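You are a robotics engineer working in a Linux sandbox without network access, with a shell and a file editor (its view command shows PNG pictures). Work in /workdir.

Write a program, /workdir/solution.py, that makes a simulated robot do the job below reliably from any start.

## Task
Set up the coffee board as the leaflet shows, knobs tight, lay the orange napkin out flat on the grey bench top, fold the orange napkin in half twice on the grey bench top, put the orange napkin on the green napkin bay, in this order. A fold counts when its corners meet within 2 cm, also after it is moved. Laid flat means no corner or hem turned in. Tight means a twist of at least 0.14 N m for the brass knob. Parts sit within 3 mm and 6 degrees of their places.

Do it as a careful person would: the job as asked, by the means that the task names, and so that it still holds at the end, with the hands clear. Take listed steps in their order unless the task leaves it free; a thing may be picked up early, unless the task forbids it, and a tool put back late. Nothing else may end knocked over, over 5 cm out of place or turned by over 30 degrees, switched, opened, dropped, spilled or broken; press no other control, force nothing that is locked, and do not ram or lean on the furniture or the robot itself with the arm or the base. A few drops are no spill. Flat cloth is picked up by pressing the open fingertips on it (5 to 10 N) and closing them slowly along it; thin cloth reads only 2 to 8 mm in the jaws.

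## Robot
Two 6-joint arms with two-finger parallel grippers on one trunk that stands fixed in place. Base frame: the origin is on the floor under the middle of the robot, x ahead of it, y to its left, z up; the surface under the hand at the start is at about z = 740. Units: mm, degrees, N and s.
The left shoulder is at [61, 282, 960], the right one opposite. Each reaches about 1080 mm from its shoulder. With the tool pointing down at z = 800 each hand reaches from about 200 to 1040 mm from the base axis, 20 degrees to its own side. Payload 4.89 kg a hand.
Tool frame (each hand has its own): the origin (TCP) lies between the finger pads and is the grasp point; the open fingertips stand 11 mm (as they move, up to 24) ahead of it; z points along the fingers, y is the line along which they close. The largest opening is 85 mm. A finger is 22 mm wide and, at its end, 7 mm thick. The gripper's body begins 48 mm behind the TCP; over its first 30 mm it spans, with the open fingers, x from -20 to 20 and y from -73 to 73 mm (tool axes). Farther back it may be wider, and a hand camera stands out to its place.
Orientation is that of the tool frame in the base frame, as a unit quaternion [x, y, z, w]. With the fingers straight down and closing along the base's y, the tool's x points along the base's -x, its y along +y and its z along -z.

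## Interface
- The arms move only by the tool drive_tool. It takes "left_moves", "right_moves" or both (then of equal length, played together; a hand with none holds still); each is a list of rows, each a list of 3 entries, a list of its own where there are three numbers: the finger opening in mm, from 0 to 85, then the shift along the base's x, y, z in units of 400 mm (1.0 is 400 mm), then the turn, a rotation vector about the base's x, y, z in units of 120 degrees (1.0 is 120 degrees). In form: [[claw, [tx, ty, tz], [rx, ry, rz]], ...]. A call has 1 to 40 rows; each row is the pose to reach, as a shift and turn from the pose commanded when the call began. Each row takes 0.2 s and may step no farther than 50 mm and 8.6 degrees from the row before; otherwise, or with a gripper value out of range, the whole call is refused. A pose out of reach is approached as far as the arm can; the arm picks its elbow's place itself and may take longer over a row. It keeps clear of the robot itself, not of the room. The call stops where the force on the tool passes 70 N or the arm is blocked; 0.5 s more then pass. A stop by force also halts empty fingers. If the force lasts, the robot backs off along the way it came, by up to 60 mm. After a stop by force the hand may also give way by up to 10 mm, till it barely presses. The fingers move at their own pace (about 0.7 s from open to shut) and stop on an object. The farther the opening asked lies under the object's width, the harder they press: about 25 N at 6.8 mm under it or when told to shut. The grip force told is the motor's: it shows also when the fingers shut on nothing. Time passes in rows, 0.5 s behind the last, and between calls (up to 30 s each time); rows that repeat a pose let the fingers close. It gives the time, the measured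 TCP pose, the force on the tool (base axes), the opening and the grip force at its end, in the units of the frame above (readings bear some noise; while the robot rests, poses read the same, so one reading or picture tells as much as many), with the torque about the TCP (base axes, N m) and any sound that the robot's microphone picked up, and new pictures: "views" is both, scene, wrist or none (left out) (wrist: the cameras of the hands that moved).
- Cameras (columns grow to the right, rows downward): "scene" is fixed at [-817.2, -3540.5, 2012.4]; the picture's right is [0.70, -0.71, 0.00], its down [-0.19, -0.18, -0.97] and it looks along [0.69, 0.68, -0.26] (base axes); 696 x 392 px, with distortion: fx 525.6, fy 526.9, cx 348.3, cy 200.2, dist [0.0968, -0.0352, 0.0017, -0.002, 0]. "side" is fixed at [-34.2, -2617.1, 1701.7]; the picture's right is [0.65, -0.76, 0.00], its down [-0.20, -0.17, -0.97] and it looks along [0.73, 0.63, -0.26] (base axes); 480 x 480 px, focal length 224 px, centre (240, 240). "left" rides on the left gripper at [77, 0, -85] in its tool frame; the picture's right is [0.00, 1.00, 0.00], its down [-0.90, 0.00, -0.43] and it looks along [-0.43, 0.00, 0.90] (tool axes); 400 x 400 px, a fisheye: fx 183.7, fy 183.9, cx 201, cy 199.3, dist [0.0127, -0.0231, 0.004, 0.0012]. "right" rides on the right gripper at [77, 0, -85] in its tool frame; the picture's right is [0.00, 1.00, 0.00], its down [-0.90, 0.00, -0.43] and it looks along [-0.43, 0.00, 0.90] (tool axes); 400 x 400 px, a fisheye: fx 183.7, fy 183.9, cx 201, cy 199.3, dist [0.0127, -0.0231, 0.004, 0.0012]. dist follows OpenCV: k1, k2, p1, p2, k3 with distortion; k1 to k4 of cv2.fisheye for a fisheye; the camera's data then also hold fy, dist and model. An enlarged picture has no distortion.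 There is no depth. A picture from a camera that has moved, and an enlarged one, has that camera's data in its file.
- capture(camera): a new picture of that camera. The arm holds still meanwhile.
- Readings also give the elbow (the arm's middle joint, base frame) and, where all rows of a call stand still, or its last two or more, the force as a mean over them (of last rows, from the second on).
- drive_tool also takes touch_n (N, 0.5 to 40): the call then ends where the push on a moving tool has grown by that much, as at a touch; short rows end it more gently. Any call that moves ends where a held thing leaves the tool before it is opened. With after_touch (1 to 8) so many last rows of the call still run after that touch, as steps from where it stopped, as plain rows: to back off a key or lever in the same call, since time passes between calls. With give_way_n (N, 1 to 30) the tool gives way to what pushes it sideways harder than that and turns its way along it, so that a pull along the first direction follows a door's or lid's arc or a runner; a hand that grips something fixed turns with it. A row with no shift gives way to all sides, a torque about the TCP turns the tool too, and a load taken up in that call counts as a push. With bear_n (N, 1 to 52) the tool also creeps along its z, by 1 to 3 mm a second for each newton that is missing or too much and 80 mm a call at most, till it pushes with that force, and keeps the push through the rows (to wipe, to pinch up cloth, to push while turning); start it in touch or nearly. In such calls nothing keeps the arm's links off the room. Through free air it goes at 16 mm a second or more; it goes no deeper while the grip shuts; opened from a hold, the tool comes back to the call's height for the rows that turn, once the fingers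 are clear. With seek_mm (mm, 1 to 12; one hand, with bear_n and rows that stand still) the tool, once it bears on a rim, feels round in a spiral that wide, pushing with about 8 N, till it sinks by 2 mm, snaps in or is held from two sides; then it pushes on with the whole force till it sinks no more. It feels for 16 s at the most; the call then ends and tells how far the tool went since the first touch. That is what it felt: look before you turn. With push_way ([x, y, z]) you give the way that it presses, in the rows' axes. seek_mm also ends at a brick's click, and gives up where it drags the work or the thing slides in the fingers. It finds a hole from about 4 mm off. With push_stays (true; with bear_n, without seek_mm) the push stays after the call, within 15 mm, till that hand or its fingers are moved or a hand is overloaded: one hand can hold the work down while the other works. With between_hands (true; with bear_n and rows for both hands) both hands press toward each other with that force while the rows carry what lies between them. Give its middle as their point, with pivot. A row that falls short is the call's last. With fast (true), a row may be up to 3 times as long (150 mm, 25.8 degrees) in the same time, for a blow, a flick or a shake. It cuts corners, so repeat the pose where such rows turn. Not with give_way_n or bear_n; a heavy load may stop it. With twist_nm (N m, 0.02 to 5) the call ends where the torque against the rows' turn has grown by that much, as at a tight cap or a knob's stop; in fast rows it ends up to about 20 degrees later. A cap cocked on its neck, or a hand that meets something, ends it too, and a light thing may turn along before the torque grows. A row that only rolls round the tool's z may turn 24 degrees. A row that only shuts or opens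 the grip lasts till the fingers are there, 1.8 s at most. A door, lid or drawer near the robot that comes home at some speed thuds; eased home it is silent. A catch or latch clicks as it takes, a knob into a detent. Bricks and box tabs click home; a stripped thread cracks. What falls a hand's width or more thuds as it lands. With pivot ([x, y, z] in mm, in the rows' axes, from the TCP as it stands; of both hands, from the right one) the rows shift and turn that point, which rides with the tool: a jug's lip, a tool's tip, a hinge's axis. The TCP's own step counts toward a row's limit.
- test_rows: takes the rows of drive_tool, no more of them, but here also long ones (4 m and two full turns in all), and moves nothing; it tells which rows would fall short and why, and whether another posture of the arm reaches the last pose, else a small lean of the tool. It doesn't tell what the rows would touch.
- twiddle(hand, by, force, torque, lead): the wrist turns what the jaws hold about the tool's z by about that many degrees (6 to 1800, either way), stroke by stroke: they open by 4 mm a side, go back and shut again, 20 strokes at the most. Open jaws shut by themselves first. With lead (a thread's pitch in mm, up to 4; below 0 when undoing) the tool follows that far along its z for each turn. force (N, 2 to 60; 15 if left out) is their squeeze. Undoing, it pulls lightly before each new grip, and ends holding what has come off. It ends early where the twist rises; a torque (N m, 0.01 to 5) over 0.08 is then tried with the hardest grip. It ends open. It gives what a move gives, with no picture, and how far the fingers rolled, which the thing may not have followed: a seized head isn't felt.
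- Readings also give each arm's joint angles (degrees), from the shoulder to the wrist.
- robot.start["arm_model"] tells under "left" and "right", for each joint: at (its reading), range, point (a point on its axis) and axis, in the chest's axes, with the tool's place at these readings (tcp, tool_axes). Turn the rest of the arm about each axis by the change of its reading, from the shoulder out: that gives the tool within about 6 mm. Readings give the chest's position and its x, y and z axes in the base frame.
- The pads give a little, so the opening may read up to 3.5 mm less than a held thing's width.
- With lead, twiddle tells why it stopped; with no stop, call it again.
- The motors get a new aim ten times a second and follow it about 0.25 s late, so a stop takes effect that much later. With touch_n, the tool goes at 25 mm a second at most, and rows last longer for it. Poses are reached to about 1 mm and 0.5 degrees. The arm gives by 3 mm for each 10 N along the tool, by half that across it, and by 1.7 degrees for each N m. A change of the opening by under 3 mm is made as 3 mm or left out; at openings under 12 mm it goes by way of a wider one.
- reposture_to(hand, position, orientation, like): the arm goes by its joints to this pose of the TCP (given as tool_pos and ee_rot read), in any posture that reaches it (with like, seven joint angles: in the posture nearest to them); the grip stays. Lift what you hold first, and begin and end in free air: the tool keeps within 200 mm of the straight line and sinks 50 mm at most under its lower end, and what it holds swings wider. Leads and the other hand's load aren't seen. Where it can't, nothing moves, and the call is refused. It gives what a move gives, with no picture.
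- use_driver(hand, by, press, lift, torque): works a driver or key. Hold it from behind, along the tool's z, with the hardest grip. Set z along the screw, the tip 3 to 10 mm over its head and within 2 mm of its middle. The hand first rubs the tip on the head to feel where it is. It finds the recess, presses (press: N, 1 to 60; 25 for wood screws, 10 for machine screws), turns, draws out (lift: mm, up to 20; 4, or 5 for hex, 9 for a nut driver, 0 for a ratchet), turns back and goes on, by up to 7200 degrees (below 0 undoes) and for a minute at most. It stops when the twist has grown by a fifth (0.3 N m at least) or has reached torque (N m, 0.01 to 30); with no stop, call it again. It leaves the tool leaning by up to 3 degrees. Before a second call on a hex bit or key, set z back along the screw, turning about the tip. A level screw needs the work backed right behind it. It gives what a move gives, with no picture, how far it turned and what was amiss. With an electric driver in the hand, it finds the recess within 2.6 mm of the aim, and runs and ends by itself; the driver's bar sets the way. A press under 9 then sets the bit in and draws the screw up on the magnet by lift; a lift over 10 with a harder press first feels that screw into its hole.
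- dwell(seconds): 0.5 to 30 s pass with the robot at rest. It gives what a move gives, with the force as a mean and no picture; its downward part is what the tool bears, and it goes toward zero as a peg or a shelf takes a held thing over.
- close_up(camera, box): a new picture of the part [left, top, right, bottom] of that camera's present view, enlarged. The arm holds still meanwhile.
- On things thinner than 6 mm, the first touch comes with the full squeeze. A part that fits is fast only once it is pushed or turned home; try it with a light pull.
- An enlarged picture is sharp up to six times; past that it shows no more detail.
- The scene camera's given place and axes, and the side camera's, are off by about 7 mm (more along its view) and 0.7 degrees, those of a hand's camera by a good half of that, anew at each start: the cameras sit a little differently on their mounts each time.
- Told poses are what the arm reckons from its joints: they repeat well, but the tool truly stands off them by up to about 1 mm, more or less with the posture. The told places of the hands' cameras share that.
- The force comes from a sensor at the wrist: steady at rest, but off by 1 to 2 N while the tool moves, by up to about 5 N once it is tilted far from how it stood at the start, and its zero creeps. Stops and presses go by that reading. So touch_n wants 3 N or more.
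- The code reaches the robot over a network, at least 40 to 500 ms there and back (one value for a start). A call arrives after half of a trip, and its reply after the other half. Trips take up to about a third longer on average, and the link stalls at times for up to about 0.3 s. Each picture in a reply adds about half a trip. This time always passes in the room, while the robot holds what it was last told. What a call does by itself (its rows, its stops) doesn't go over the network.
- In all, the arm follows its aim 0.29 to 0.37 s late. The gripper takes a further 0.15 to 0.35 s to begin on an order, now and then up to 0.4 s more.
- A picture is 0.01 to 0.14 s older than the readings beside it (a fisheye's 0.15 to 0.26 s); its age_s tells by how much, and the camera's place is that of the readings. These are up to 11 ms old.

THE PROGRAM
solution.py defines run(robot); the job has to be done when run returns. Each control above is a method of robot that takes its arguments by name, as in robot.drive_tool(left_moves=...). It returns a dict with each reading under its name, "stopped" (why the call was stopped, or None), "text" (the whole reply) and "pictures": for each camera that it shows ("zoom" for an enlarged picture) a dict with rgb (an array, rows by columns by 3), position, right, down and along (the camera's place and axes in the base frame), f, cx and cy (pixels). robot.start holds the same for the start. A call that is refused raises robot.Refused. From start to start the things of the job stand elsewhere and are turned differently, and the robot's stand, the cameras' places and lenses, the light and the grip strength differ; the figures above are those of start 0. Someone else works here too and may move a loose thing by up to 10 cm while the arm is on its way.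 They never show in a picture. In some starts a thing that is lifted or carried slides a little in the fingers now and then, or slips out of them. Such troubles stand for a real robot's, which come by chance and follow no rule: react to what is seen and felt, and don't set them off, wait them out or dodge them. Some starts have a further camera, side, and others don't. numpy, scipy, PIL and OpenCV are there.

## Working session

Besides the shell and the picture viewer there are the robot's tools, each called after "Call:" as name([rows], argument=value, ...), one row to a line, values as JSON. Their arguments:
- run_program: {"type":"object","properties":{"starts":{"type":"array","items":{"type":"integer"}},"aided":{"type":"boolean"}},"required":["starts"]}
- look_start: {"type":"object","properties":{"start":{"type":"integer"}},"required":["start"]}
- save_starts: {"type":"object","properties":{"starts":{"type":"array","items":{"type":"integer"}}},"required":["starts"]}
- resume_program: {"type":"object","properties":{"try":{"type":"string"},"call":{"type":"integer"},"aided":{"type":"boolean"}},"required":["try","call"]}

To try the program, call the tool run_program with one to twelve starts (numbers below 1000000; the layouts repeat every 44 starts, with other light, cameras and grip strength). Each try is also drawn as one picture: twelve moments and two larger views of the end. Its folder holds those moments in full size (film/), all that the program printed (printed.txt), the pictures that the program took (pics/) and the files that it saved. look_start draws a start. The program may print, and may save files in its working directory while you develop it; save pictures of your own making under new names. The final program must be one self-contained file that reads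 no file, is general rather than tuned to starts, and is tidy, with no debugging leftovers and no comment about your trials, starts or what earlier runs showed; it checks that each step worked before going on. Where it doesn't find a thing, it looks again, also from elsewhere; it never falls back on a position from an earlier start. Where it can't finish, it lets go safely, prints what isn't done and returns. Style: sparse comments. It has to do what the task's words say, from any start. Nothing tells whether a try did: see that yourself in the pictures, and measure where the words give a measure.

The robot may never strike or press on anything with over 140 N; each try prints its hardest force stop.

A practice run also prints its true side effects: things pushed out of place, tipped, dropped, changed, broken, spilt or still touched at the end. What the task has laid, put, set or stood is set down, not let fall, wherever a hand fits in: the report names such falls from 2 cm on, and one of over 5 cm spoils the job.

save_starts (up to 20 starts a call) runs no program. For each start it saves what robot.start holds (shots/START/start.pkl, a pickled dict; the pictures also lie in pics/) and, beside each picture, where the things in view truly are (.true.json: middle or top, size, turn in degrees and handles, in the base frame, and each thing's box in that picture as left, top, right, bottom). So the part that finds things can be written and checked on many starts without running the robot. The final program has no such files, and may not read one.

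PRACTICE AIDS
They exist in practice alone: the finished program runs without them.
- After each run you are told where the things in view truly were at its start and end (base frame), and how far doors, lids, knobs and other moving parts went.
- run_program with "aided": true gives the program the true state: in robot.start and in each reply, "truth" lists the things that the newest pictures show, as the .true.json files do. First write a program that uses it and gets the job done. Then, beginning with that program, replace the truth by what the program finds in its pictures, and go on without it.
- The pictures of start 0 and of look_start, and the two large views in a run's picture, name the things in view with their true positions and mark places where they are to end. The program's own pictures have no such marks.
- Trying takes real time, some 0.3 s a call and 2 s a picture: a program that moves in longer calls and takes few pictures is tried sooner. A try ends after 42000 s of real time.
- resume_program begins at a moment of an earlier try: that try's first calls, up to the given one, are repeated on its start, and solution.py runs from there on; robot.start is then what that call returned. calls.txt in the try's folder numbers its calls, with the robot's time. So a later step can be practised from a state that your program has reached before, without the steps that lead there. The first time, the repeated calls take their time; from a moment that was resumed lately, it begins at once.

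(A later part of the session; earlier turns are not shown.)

```bash
cd /workdir; cat src/i_napkin.py; cat src/j_job.py
```

```text
# ---------------------------------------------------------------- laying the napkin flat

def workplace(scene):
    """The middle of the bare bench beside the board, where both hands reach."""
    return np.array([scene.front + 165, scene.one(BOARD).place.pos[1] - 390, BENCH])


def nip(sheet, index, other, hand):
    """Point and yaw for a pinch with one finger on this tip of the outline and one as near as may be on the hem."""
    line = sheet.outline
    inward = unit(sum(unit(line[(index + by) % len(line)] - line[index]) for by in (-12, -7, 7, 12)))
    outer = line[index] + 11 * inward
    turns = np.arange(-75, 76, 5.0)
    bearings = heading(line[other] - line[index]) + turns
    firm = np.min([sheet.depth(outer + by * way(bearings)) for by in (25, 47)], 0)
    cramped = np.maximum(84 + 23.5 * np.cos(np.radians(turns)) - norm(line[other] - line[index]) / 2, 0)
    bearing = bearings[(np.minimum(firm, 9) - np.abs(turns) / 12 - cramped / 2).argmax()]
    return outer + 23.5 * way(bearing), wrap(bearing + 90 * hand.side)


def choose_hem(sheet, tried, chance):
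    """The two tips of the outline that most likely end one hem, the left one first."""
    line, (index, angles), options = sheet.outline, sheet.tips(), []
    for (a, angle_a), (b, angle_b) in itertools.permutations(zip(index, angles), 2):
        steps, chord = (b - a) % len(line), norm(line[a] - line[b])
        length = norm(np.diff(line[np.linspace(a, a + steps, 9).astype(int) % len(line)], axis=0)).sum()
        between = angles[((index - a) % len(line) > 0) & ((index - a) % len(line) < steps)]
        cost = (max(angle_a - 95, 0) + max(angle_b - 95, 0)) / 25 + np.maximum(135 - between, 0).sum() / 30
        cost += max(length - 285, 0) / 25 + max(255 - length, 0) / 60 + (length - chord) / 50
        cost += 1.5 * all(norm(tried - line[k]).min() < 55 for k in (a, b)) + max(205 - chord, 0) / 12
        cost += np.interp(sheet.share, (0.4, 0.8), (0.2, 4)) * (abs(line[a, 1] - line[b, 1]) < 0.43 * chord)
        options.append((cost + chance.uniform(0, 0.4), *sorted((a, b), key=lambda k: -line[k, 1])))
    if not options:
        raise Trouble("the napkin shows no corners")
    log('  hem', [(round(float(c), 1), line[a, :2].astype(int).tolist(), line[b, :2].astype(int).tolist()) for c, a, b in sorted(options)[:2]])  #dev
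    return min(options)[1:]


def roomy(scene, pins, opening):
    """Whether both hands can stand upright on these points together."""
    poses = {hand: (fingertips(point, 4), (yaw, 0)) for hand, (point, yaw) in pins.items()}
    return hands_apart(poses, opening) > 0 and all(
        hand.reaches(pos + 60 * UP, turn) and pos[0] > scene.front + 14 and scene.crowding(body(hand, pos, turn, opening)) < 0.3
        for hand, (pos, turn) in poses.items())


def farthest(scene, ys, height):
    """How far ahead both hands can hold the napkin at this height."""
    x = scene.front + 295
    while not all(hand.reaches(fingertips((x, y), height), (0, 0)) for hand, y in zip(scene.bot.hands, ys)) and x > 600:
        x -= 5
    return x


def lay_out(scene, sheet, tried, chance):
    """Lifts the napkin by two of its tips, draws it tight and lays it down trailing; tells where the tips now lie."""
    bot, front = scene.bot, scene.front
    ends = choose_hem(sheet, tried, chance)
    nips = {hand: nip(sheet, end, other, hand) for hand, end, other in zip(bot.hands, ends, ends[::-1])}
    left, right = sheet.outline[list(ends)]
    facing = heading(left - right) - 90
    ahead = (sheet.middle - left) @ way(facing) > 0
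    sketch(scene, sheet, 'round', [point for point, _ in nips.values()])  #dev
    if abs(facing) > 65 or not roomy(scene, nips, 40):
        goal = workplace(scene)
        squared = {hand: (goal + spin(-facing).apply(point - sheet.middle), yaw - facing) for hand, (point, yaw) in nips.items()}
        if norm(goal - sheet.middle) < 120 and not roomy(scene, squared, 44):
            hand = bot.hands[sheet.angles(24)[list(ends)].argmin()]
            pinch(scene, {hand: nips[hand]}, 40)
            put_down(scene)
            return np.zeros((1, 3))
        slide(scene, sheet, sheet.middle, goal, -facing)
        return goal + spin(-facing).apply(tried - sheet.middle)
    pinch(scene, nips, 40)
    for hand in [hand for hand in bot.hands if not has_cloth(hand)]:
        point, yaw = nips[hand]
        point = point + 8 * unit(sheet.middle - point)
        if hands_apart({hand: (fingertips(point), (yaw, 0)), hand.other: (hand.other.pos, hand.other.turn)}, 28) > 0:
            pinch(scene, {hand: (point, yaw)}, 56)
    check_cloth(bot.hands)
    held(scene, 'pinched')  #dev
    middle, left_y = (bot.left.pos + bot.right.pos) / 2, workplace(scene)[1] + 100
    apart = norm((bot.left.pos - bot.right.pos)[:2])
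    y = left_y - max(apart / 2, 130)
    carry(bot, [(min(middle[0], front + 200), min(middle[1], y), 150), (front + 150, y, 310)])
    apart += tauten(bot, 360 - apart)
    check_cloth(bot.hands)
    y, ys = left_y - apart / 2, (left_y, left_y - apart)
    if ahead:
        x = farthest(scene, ys, 255)
        carry(bot, [(x - 30, y, 300), (x, y, 255), (x, y, 255), (front + 40, y, 3)], step=25)
    else:
        x = farthest(scene, ys, 3)
        carry(bot, [(front - 40, y, 310), (front - 40, y, 130), (front + 50, y, 50), (x - 50, y, 20), (x, y, 3)], step=30)
    held(scene, 'laid')  #dev
    claws = [0] * 3 + [12] * 2 + list(range(16, 41, 4)) + [40] * 2
    bear({hand: [(claw, way(hand.turn[0] + 90 * hand.side) * claw / 2, 0) for claw in claws] for hand in bot.hands}, 4)
    lift_off(bot.hands)
    scene.napkin = at((workplace(scene)[0], y), BENCH)
    return np.array([at(hand.pos + [0, 15 * hand.side, 0], BENCH) for hand in bot.hands])


def span(ends):
    return norm((ends[0] - ends[1])[:2])


def stretch(scene, sheet, ends, length, turn=False):
    """Draws two corners apart, which takes out ripples and skew; if asked, then turns the napkin clockwise by a quarter."""
    ends = np.array([at(end, BENCH) for end in ends])
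    middle, points = ends.mean(0), ends + 22 * unit(sheet.middle - ends)
    gain = unit(ends - ends[::-1]) * np.clip((length - span(ends)) / 2, 4, 28)
    goal = workplace(scene) - [0, 35, 0]
    angle, shift = (-90 - sheet.place.yaw, goal - middle) if turn else (0.0, np.zeros(3))
    steps = [(s, 0.0) for s in ramp(norm(gain[0]) / 4)[:-2]] + [(1.0, s) for s in ramp(24)[3:] if turn or s == 1]
    paths = [[middle + s * shift + spin(s * angle).apply(point + drawn * own - middle) for drawn, s in steps]
             for point, own in zip(points, gain)]
    turns = [s * angle for _, s in steps]
    if abs(sheet.place.yaw) < 25 and all(roomy(scene, {hand: (path[k], turns[k] - angle / 2) for hand, path in zip(scene.bot.hands, paths)}, 16)
                                         for k in range(0, len(steps), 2)):
        pull(scene, paths, turns)
        scene.napkin = middle + shift
        return True
    slide(scene, sheet, sheet.middle, goal, -sheet.place.yaw)
    return False


def look_on_bench(scene, reach=240):
    """Looks at the napkin, after drawing it back if it hangs over the bench's edge."""
    for _ in range(4):
        sheet = look(scene, reach)
        if not sheet.overhangs:
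            break
        slide(scene, sheet, sheet.middle, sheet.middle + [65, 0, 0])
    return sheet


def faults(sheet, corners):
    """By how many mm the hems and corners, and the diagonals, fall short of a flat napkin's."""
    sides, diagonals = norm((corners - np.roll(corners, 1, 0))[:, :2]), norm((corners[:2] - corners[2:])[:, :2])
    log('   est', sides.round(), diagonals.round(), sheet.chamfers().round())  #dev
    return max(260 - sides.min(), sheet.chamfers().max() - 7.5, 200 * (0.95 - sheet.share)), 368 - diagonals.min()


def flatten(scene):
    """Lays the napkin out until it shows four corners, then stretches it and wipes out one hem after another."""
    tried, chance = np.zeros((1, 3)), np.random.default_rng(int(scene.bot.now["time"]))
    touches, stalls, turned, drawn = 0, 0, False, False
    for attempt in range(70):
        try:
            sheet = look_on_bench(scene)
            side, angle = sheet.squareness()
            sketch(scene, sheet, 'look')  #dev
            if sheet.share > 0.68 and side > 190 and angle < 150:
                corners = sheet.corners()
                tucked, skewed = np.array(faults(sheet, corners)) > max(attempt - 32, 0) / 4
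                if not tucked and not skewed:
                    return
                if touches < 14 and (touches or sheet.share > 0.84 or stalls > 1):
                    hem = min([0, 3], [1, 2], key=lambda pair: span(corners[pair]))
                    if touches and not drawn and span(corners[hem]) < 258 and sheet.chamfers()[hem].max() < 7.5:
                        stretch(scene, sheet, corners[hem], SIDE + 8)
                        drawn = True
                    elif turned and tucked and abs(sheet.place.yaw) < 15:
                        wipe_hem(scene, sheet)
                        turned = False
                    elif tucked and touches:
                        turned, drawn = stretch(scene, sheet, corners[::2], SIDE * 2 ** 0.5, True), False
                    else:
                        stretch(scene, sheet, min(corners[::2], corners[1::2], key=span), SIDE * 2 ** 0.5)
                    touches, tried = touches + 1, np.zeros((1, 3))
                    continue
                stalls += 1
            touches, turned, drawn, tried = 0, False, False, lay_out(scene, sheet, tried, chance)
        except Trouble:
            log(' trouble', why())  #dev
            put_down(scene)
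    raise Lost("the napkin would not lie flat")


def put_down(scene):
    """Lays whatever of the napkin one hand still holds out lengthwise, and gets the hands clear."""
    holding = [hand for hand in scene.bot.hands if has_cloth(hand)][-1:]
    for hand in [hand for hand in scene.bot.hands if hand not in holding]:
        hand.go((None, None, max(hand.claw, 30)), (None,), (None,), (None,))
        below = hand.pos[0] < scene.front + 20 and hand.pos[2] < BENCH + 60
        back = hand.pos + ([-15, 60 * hand.side, 0] if below else [0, 25 * hand.side, 0] - hand.rot.apply(50 * UP))
        hand.go((back,), (at(back, max(back[2], 900)),), (at(back, max(back[2], 960)), (0, 0, 0)), step=25)
    for hand in holding:
        scene.napkin = workplace(scene)
        hand.go((at(hand.pos, max(hand.pos[2], 900)), (0, 0, 0)))
        hand.go((within_reach(hand, fingertips(hand.pos, 400), (0, 0)),))
        park(scene, hand.other)
        hand.go(*[(within_reach(hand, fingertips(scene.napkin + [x, y * hand.side, 0], height), (0, 0)),)
                  for x, y, height in ((-115, -150, 400), (-115, -150, 345), (110, 100, 12))],
                (None, None, 30), (None,), (None,), (None,), step=35)
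        hand.go((hand.pos + 100 * UP,), step=20)


# ---------------------------------------------------------------- folding and stowing it

# The upper layers creep back when they are let go and carried, so each hand lays them this much farther in each fold.
CREEP = np.array([[(1, 0, 0), (5, 0, 0)], [(-2.5, 6.5, 0), (-2.5, 6.5, 0)]])


def folding_line(scene):
    """The y at which the napkin can be folded without the left arm coming near the coffee things."""
    left, board = scene.bot.left, scene.one(BOARD).place.pos[1]
    for y in np.arange(board - 480, board - 601, -10):
        pos, turn, _ = sidelong(left, (scene.front + 185, y + 110), 17, 1)
        if min(arm_room(scene, left, pos - frame(*turn).apply(back * UP), turn) for back in (0, 50)) > 8:
            break
    return y


def has_folds(sheet, count):
    """Whether the outline is that of a napkin neatly folded so many times."""
    sizes = np.sort(sheet.size) - [(SIDE, SIDE), (SIDE / 2, SIDE), (SIDE / 2, SIDE / 2)][count]
    return (np.abs(sizes) < 18).all() and sheet.share * SIDE ** 2 > 0.84 * sheet.size.prod()


def offer(scene, sheet, folds, hems, y):
    """Turns the loose corners the given way and slides the near ones over the bench's edge; tells where all four lie."""
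    for attempt in range(5):
        scene.hems = hems + sheet.place.yaw + 90 * round((scene.hems - hems - sheet.place.yaw) / 90) if folds else sheet.place.yaw
        turn = wrap(hems - scene.hems)
        depth = sheet.size[round((turn + sheet.place.yaw) / 90) % 2]
        goal = at((scene.front + 28 + depth / 2, y), BENCH)
        if abs(turn) < 3 + attempt and (np.abs(goal - sheet.place.pos) < (30, 15, 1)).all():
            break
        slide(scene, sheet, sheet.place.pos, goal, turn)
        sheet = look_on_bench(scene, (240, 200, 160)[folds])
        sketch(scene, sheet, 'lined')  #dev
        if not has_folds(sheet, folds):
            raise Trouble("the napkin lost its shape on the way")
    corners = sheet.corners()
    shift = [scene.front - 18 - corners[[0] if folds == 2 else [0, 3], 0].mean(), 0, 0]
    slide(scene, sheet, sheet.place.pos, sheet.place.pos + shift, -np.clip(sheet.place.yaw, -4, 4))
    corners = sheet.place.pos + shift + spin(-np.clip(sheet.place.yaw, -4, 4)).apply(corners - sheet.place.pos)
    judge(scene, 'edge', corners)  #dev
    return corners


def far_corners(scene, expected):
    """Where the far corners lie, as seen by the hands that hold the near ones."""
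    area = np.concatenate([ring(corner, 70, 8) for corner in expected])
    sheet = Sheet(scene, [close_up(hand, area) for hand in scene.bot.hands], expected.mean(0), 230)
    corners = np.array([sheet.corner(guess, outward) for guess, outward in zip(expected, unit(QUARTERS[1:3]))])
    sketch(scene, sheet, 'far', corners)  #dev
    judge(scene, 'expected', expected)  #dev
    judge(scene, 'far', corners)  #dev
    return corners


def fold(scene, sheet, folds):
    """Takes the near corners by their faces and turns them over onto the far ones."""
    hands = scene.bot.hands
    corners = offer(scene, sheet, folds, 90 * folds, folding_line(scene) + 64 * folds)
    near, far = corners[[0, 3]], corners[[1, 2]]
    tips = np.array(list(scoop(scene, dict(zip(hands, near)), 26 - 2 * folds).values()))
    held(scene, 'scooped')  #dev
    beyond = (near - tips) * [-1, 1, 0] - CREEP[folds]
    tips[:, 1] -= np.array([0.5, -0.5]) * (3 + 6 * folds)  # a taut hem would spring aside when it is let go

    def swing(spots, stops, step=25):
        move({hand: [sidelong(hand, spot + [x, 0, 0], height, flip) for x, height, flip in stops] + [(None,)]
              for hand, spot in zip(hands, spots)}, step=step)
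        check_cloth(hands)

    def landing(far):
        spots = far - beyond
        spots[:, 1] -= np.array([0.5, -0.5]) * max((spots - tips)[0, 1] - (spots - tips)[1, 1], 0)
        return spots * [1, 1, 0]

    swing(tips, [(0, 40, 0.08), (2, 90, 0.25), (2, 130, 0.44)])
    far = np.array([at(corner, BENCH) for corner in far]) - [58 + 18 * folds, 0, 0]
    swing(landing(far), [(-95, 118, 0.61), (-65, 100, 0.72)], 16)
    far = far_corners(scene, far)
    spots = landing(far)
    swing(spots, [(-45, 82, 0.78), (-12, 40, 0.94), (-3, 24, 1), (0, 17, 1)], 16)
    held(scene, 'placed')  #dev
    for hand, spot in zip(hands, spots):
        slip_out(hand, sidelong(hand, spot, 17, 1, 18))
        held(scene, 'out')  #dev
    stand_up(hands)
    scene.napkin, scene.hems = at(far.mean(0) - [65, 0, 0], BENCH), 45.0 * folds
    held(scene, 'free')  #dev


def hanging(point, rise, reach=168.0):
    """The stop that holds the folded napkin's diagonal at this rise over the point that its closed corner lies on."""
    diagonal = way(-45)
    rot = Rot.from_rotvec(np.cross(UP, diagonal) * np.interp(rise, (5, 90), (45, 88)), degrees=True) * frame(-76, 90, -90)
    *turn, roll = turn_of(rot)
    pad = point + reach * (UP * np.sin(np.radians(rise)) - diagonal * np.cos(np.radians(rise))) + 14 * way(-135)
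    return pad - rot.apply(tip(0) * UP), (*turn, wrap(roll + 90) - 90)


def stow(scene, sheet):
    """Carries the folded napkin by its four loose corners and lays it in the bay."""
    hand, board = scene.bot.left, scene.one(BOARD)
    recheck_board(scene, hand)
    corners = offer(scene, sheet, 2, 135, workplace(scene)[1])
    length = norm((corners[0] - corners[2])[:2])
    scoop(scene, {hand: corners[0]}, 28)
    held(scene, 'scooped')  #dev
    start, reach = at(corners[0] + length * way(-45), BENCH), length - 24
    end = board.place.world(BAY) + length / 2 * way(-45) + [13, -15, 0]
    over = at((scene.front + 70, end[1]), BENCH + 90)
    move({hand: [hanging(start, rise, reach) for rise in (10, 25, 45, 65, 80)] + [hanging(start + 80 * UP, 80, reach)]}, step=22)
    check_cloth([hand])
    held(scene, 'hanging')  #dev
    move({hand: [hanging(point, 80, reach) for point in (over, end + 80 * UP, end + 20 * UP)] + [(None,)] * 3}, step=35)
    check_cloth([hand])
    move({hand: [hanging(end + drag * way(-45), rise, reach) for rise, drag in ((72, 12), (55, 12), (38, 9), (20, 5), (5, 0))]
          + [(None,)]}, step=14)
    held(scene, 'placed')  #dev
    slip_out(hand, (hand.pos + 7 * UP, None, 20))
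    stand_up([hand])
    held(scene, 'free')  #dev


def look_in_bay(scene):
    """The napkin as it lies in the bay, or None."""
    hand, board = scene.bot.left, scene.one(BOARD)
    look_over(scene, hand, board.place.world(BAY), z=1000)
    view = close_up(hand, ring(board.place.world(BAY), 135))
    try:
        sheet = Sheet(scene, [view], board.place.world(BAY), 140, board)
    except Trouble:
        return None
    sketch(scene, sheet, 'bay')  #dev
    log('  bay', board.place.local(sheet.place.pos) - BAY, sheet.overhangs)  #dev
    return sheet


def corners_meet(scene, sheet, bearing, limit):
    """Whether the loose corners that point this way lie within the limit; if not, they get a second look after a press."""
    hand, outward = scene.bot.hands[int(wrap(bearing) < 0)], way(bearing + sheet.place.yaw)
    corner = at(sheet.corner(sheet.outline[(sheet.outline @ outward).argmax()], outward), sheet.level) - 12 * outward
    for yaws in ((), wrap(bearing, 180) * np.array([1, -1])):
        for yaw in yaws:
            touch_down(scene, {hand: (corner - 10 * outward, yaw)}, 16, level=sheet.level - BENCH + 2)
            bear({hand: [(16, np.zeros(3), 0)] * 5}, 5)
            lift_off([hand], 45)
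            held(scene, 'pressed')  #dev
        bring(scene, {hand: (corner + 45 * way(bearing) + 50 * UP, (wrap(bearing - 180), 0))}, 85)
        if gape(close_up(hand, ring(corner + 2 * UP, 42)), corner, bearing) < limit:
            return True
    return False


def is_neat(scene, sheet, folds, leeway):
    """Whether the corners of the last fold meet."""
    loose = [(), (45, -45), (0,)][folds]
    bearings = [45 + 90 * round((scene.hems + by - 45 - sheet.place.yaw) / 90) for by in loose]
    return (folds < 2 or sheet.size.max() < 147 + leeway) and all(
        corners_meet(scene, sheet, bearing, 10 + 4 * folds + leeway) for bearing in bearings)


def lies_in_bay(scene, sheet):
    offset = norm((scene.one(BOARD).place.local(sheet.place.pos) - BAY)[:2]) if sheet else np.inf
    return offset < 22 and has_folds(sheet, 2) and sheet.size.max() < 151


def settle(scene, leeway):
    """Tells whether the napkin lies neatly in the bay; one that lies there badly is taken back to the bench."""
    hand, bay, sheet = scene.bot.left, scene.one(BOARD).place.world(BAY), look_in_bay(scene)
    if lies_in_bay(scene, sheet):
        neat, sheet = corners_meet(scene, sheet, 135, 16.5 + leeway), look_in_bay(scene)
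        if neat and lies_in_bay(scene, sheet):
            return True
    if sheet:
        spots = sheet.grid.points(BENCH)[sheet.mask]
        spot = spots[(np.minimum(sheet.depth(spots), 32) - norm(spots - bay - [0, 30, 0]) / 4).argmax()]
        pinch(scene, {hand: (spot, 0)}, 56, 16)
        check_cloth([hand])
        put_down(scene)
    return False


def fold_and_stow(scene):
    """Each step begins with a look; a napkin that has lost its shape, or whose corners gape, is laid flat anew."""
    scene.napkin, folds, leeway = scene.cloth.mean(0) if len(scene.cloth) else workplace(scene), None, 0.0
    scene.cloth = np.zeros((0, 3))
    for _ in range(40):
        try:
            if folds == 3:
                if settle(scene, leeway):
                    return
                folds, leeway = None, min(leeway + 1, 3.5)
            if folds is None:
                flatten(scene)
                log('FLAT', scene.bot.now['time'])  #dev
                folds = 0
            sheet = look_on_bench(scene, (240, 200, 160)[folds])
            sketch(scene, sheet, f'folds {folds}')  #dev
            if not has_folds(sheet, folds):
                folds = None
            elif not is_neat(scene, sheet, folds, leeway):
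                folds, leeway = None, min(leeway + 1, 3.5)
            elif folds < 2:
                fold(scene, sheet, folds)
                folds += 1
            else:
                stow(scene, sheet)
                folds = 3
        except Trouble:
            log(' trouble', why())  #dev
            put_down(scene)
    raise Lost("the napkin could not be folded neatly")
# ---------------------------------------------------------------- the whole job

def clear_bench(scene):
    """Sets the post holder aside if it stands where the napkin is to lie."""
    holder, line = scene.one(HOLDER), scene.front + 350
    follow_holder(scene)
    scene.note_cloth(picture(scene.bot.right))
    depth = np.ptp(holder.place.world(HOLDER.shell)[:, 0]) / 2
    if holder.place.pos[0] - depth < line:
        spots = [at((line + depth + 10, holder.place.pos[1] - by), BENCH) for by in range(0, 250, 50)]
        relocate(scene, holder, [Place(spot, holder.place.yaw) for spot in spots if scene.room_for(holder, spot, holder.place.yaw) > 15])


def let_go(scene):
    """Lowers whatever a hand still holds until it bears, opens the hand and takes it up."""
    for hand in scene.bot.hands:
        if hand.claw <= hand.width - 0.7 and hand.pos[2] < 1150:
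            hand.go((at(hand.pos, BENCH + 30),), step=5, touch_n=5)
        hand.grip(min(hand.width + 16, 85))
        hand.go((at(hand.pos, max(hand.pos[2], 1000)),), (None, (0, 0), 85), step=20)


def tidy_up(scene):
    for holder in [holder for holder in scene.all(HOLDER) if holder.home is not None]:
        relocate(scene, holder, [holder.home])
    for hand in scene.bot.hands:
        park(scene, hand)


def carry_out(scene, job, *steps):
    """Does the steps of one part of the job; if it cannot, it says so."""
    try:
        for step in steps:
            step(scene)
            log('DONE', step.__name__, scene.bot.now['time'])  #dev
            step is set_up_board and board_done(scene)  #dev
    except (Trouble, Lost, ValueError, IndexError, cv2.error) as reason:
        log('TROUBLE', repr(reason), '' if isinstance(reason, (Trouble, Lost)) else traceback.format_exc()[-900:])  #dev
        print(f"Not done: {job} ({reason}).")
        return False
    return True


def run(robot):
    scene = Scene(Bot(robot))
    napkin = "laying the napkin flat, folding it twice and putting it on its bay"
    if not (carry_out(scene, f"setting up the coffee board, {napkin}", survey, set_up_board)
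            and carry_out(scene, napkin, clear_bench, fold_and_stow)):
        carry_out(scene, "letting go", let_go)
    if not carry_out(scene, "tidying up", tidy_up):
        carry_out(scene, "letting go", let_go)
```

```bash
cd /workdir; python3 dev/final.py; wc solution.py; grep -n "#" solution.py | grep -v "^[0-9]*:# ----" | head -50
```

```text
undefined set()
unused {None, '__mul__', '_', '__init__'}
2484 lines; longest 151
  2483  16367 127154 solution.py
355:    if name == "gleam":  # yellower than the napkin
682:# Where its long sides cannot be got at, the bridge is held between its big hole and one end.
766:        self.home, self.missed = None, []  # where it stood before it was set aside, and the grips that failed
856:        self.napkin, self.hems = None, 0.0  # the napkin's middle, and the way that its loose corners point
1260:        # Beside a fallen thing, the fingertips must stay above the board and the napkin.
1399:        # Held by its short knob, it tips between the pads where its plug meets the rim.
1519:            # It may have caught the thread, and would then pull the post out.
1690:QUARTERS = np.array([(-1, 1, 0), (1, 1, 0), (1, -1, 0), (-1, -1, 0)], float)  # near left, far left, far right, near right
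2026:    across = np.interp(point[1] * hand.side, (-190, -90), (1, 0))  # reaching across, the wrist nears the bench and its stop
2243:# The upper layers creep back when they are let go and carried, so each hand lays them this much farther in each fold.
2298:    tips[:, 1] -= np.array([0.5, -0.5]) * (3 + 6 * folds)  # a taut hem would spring aside when it is let go
```

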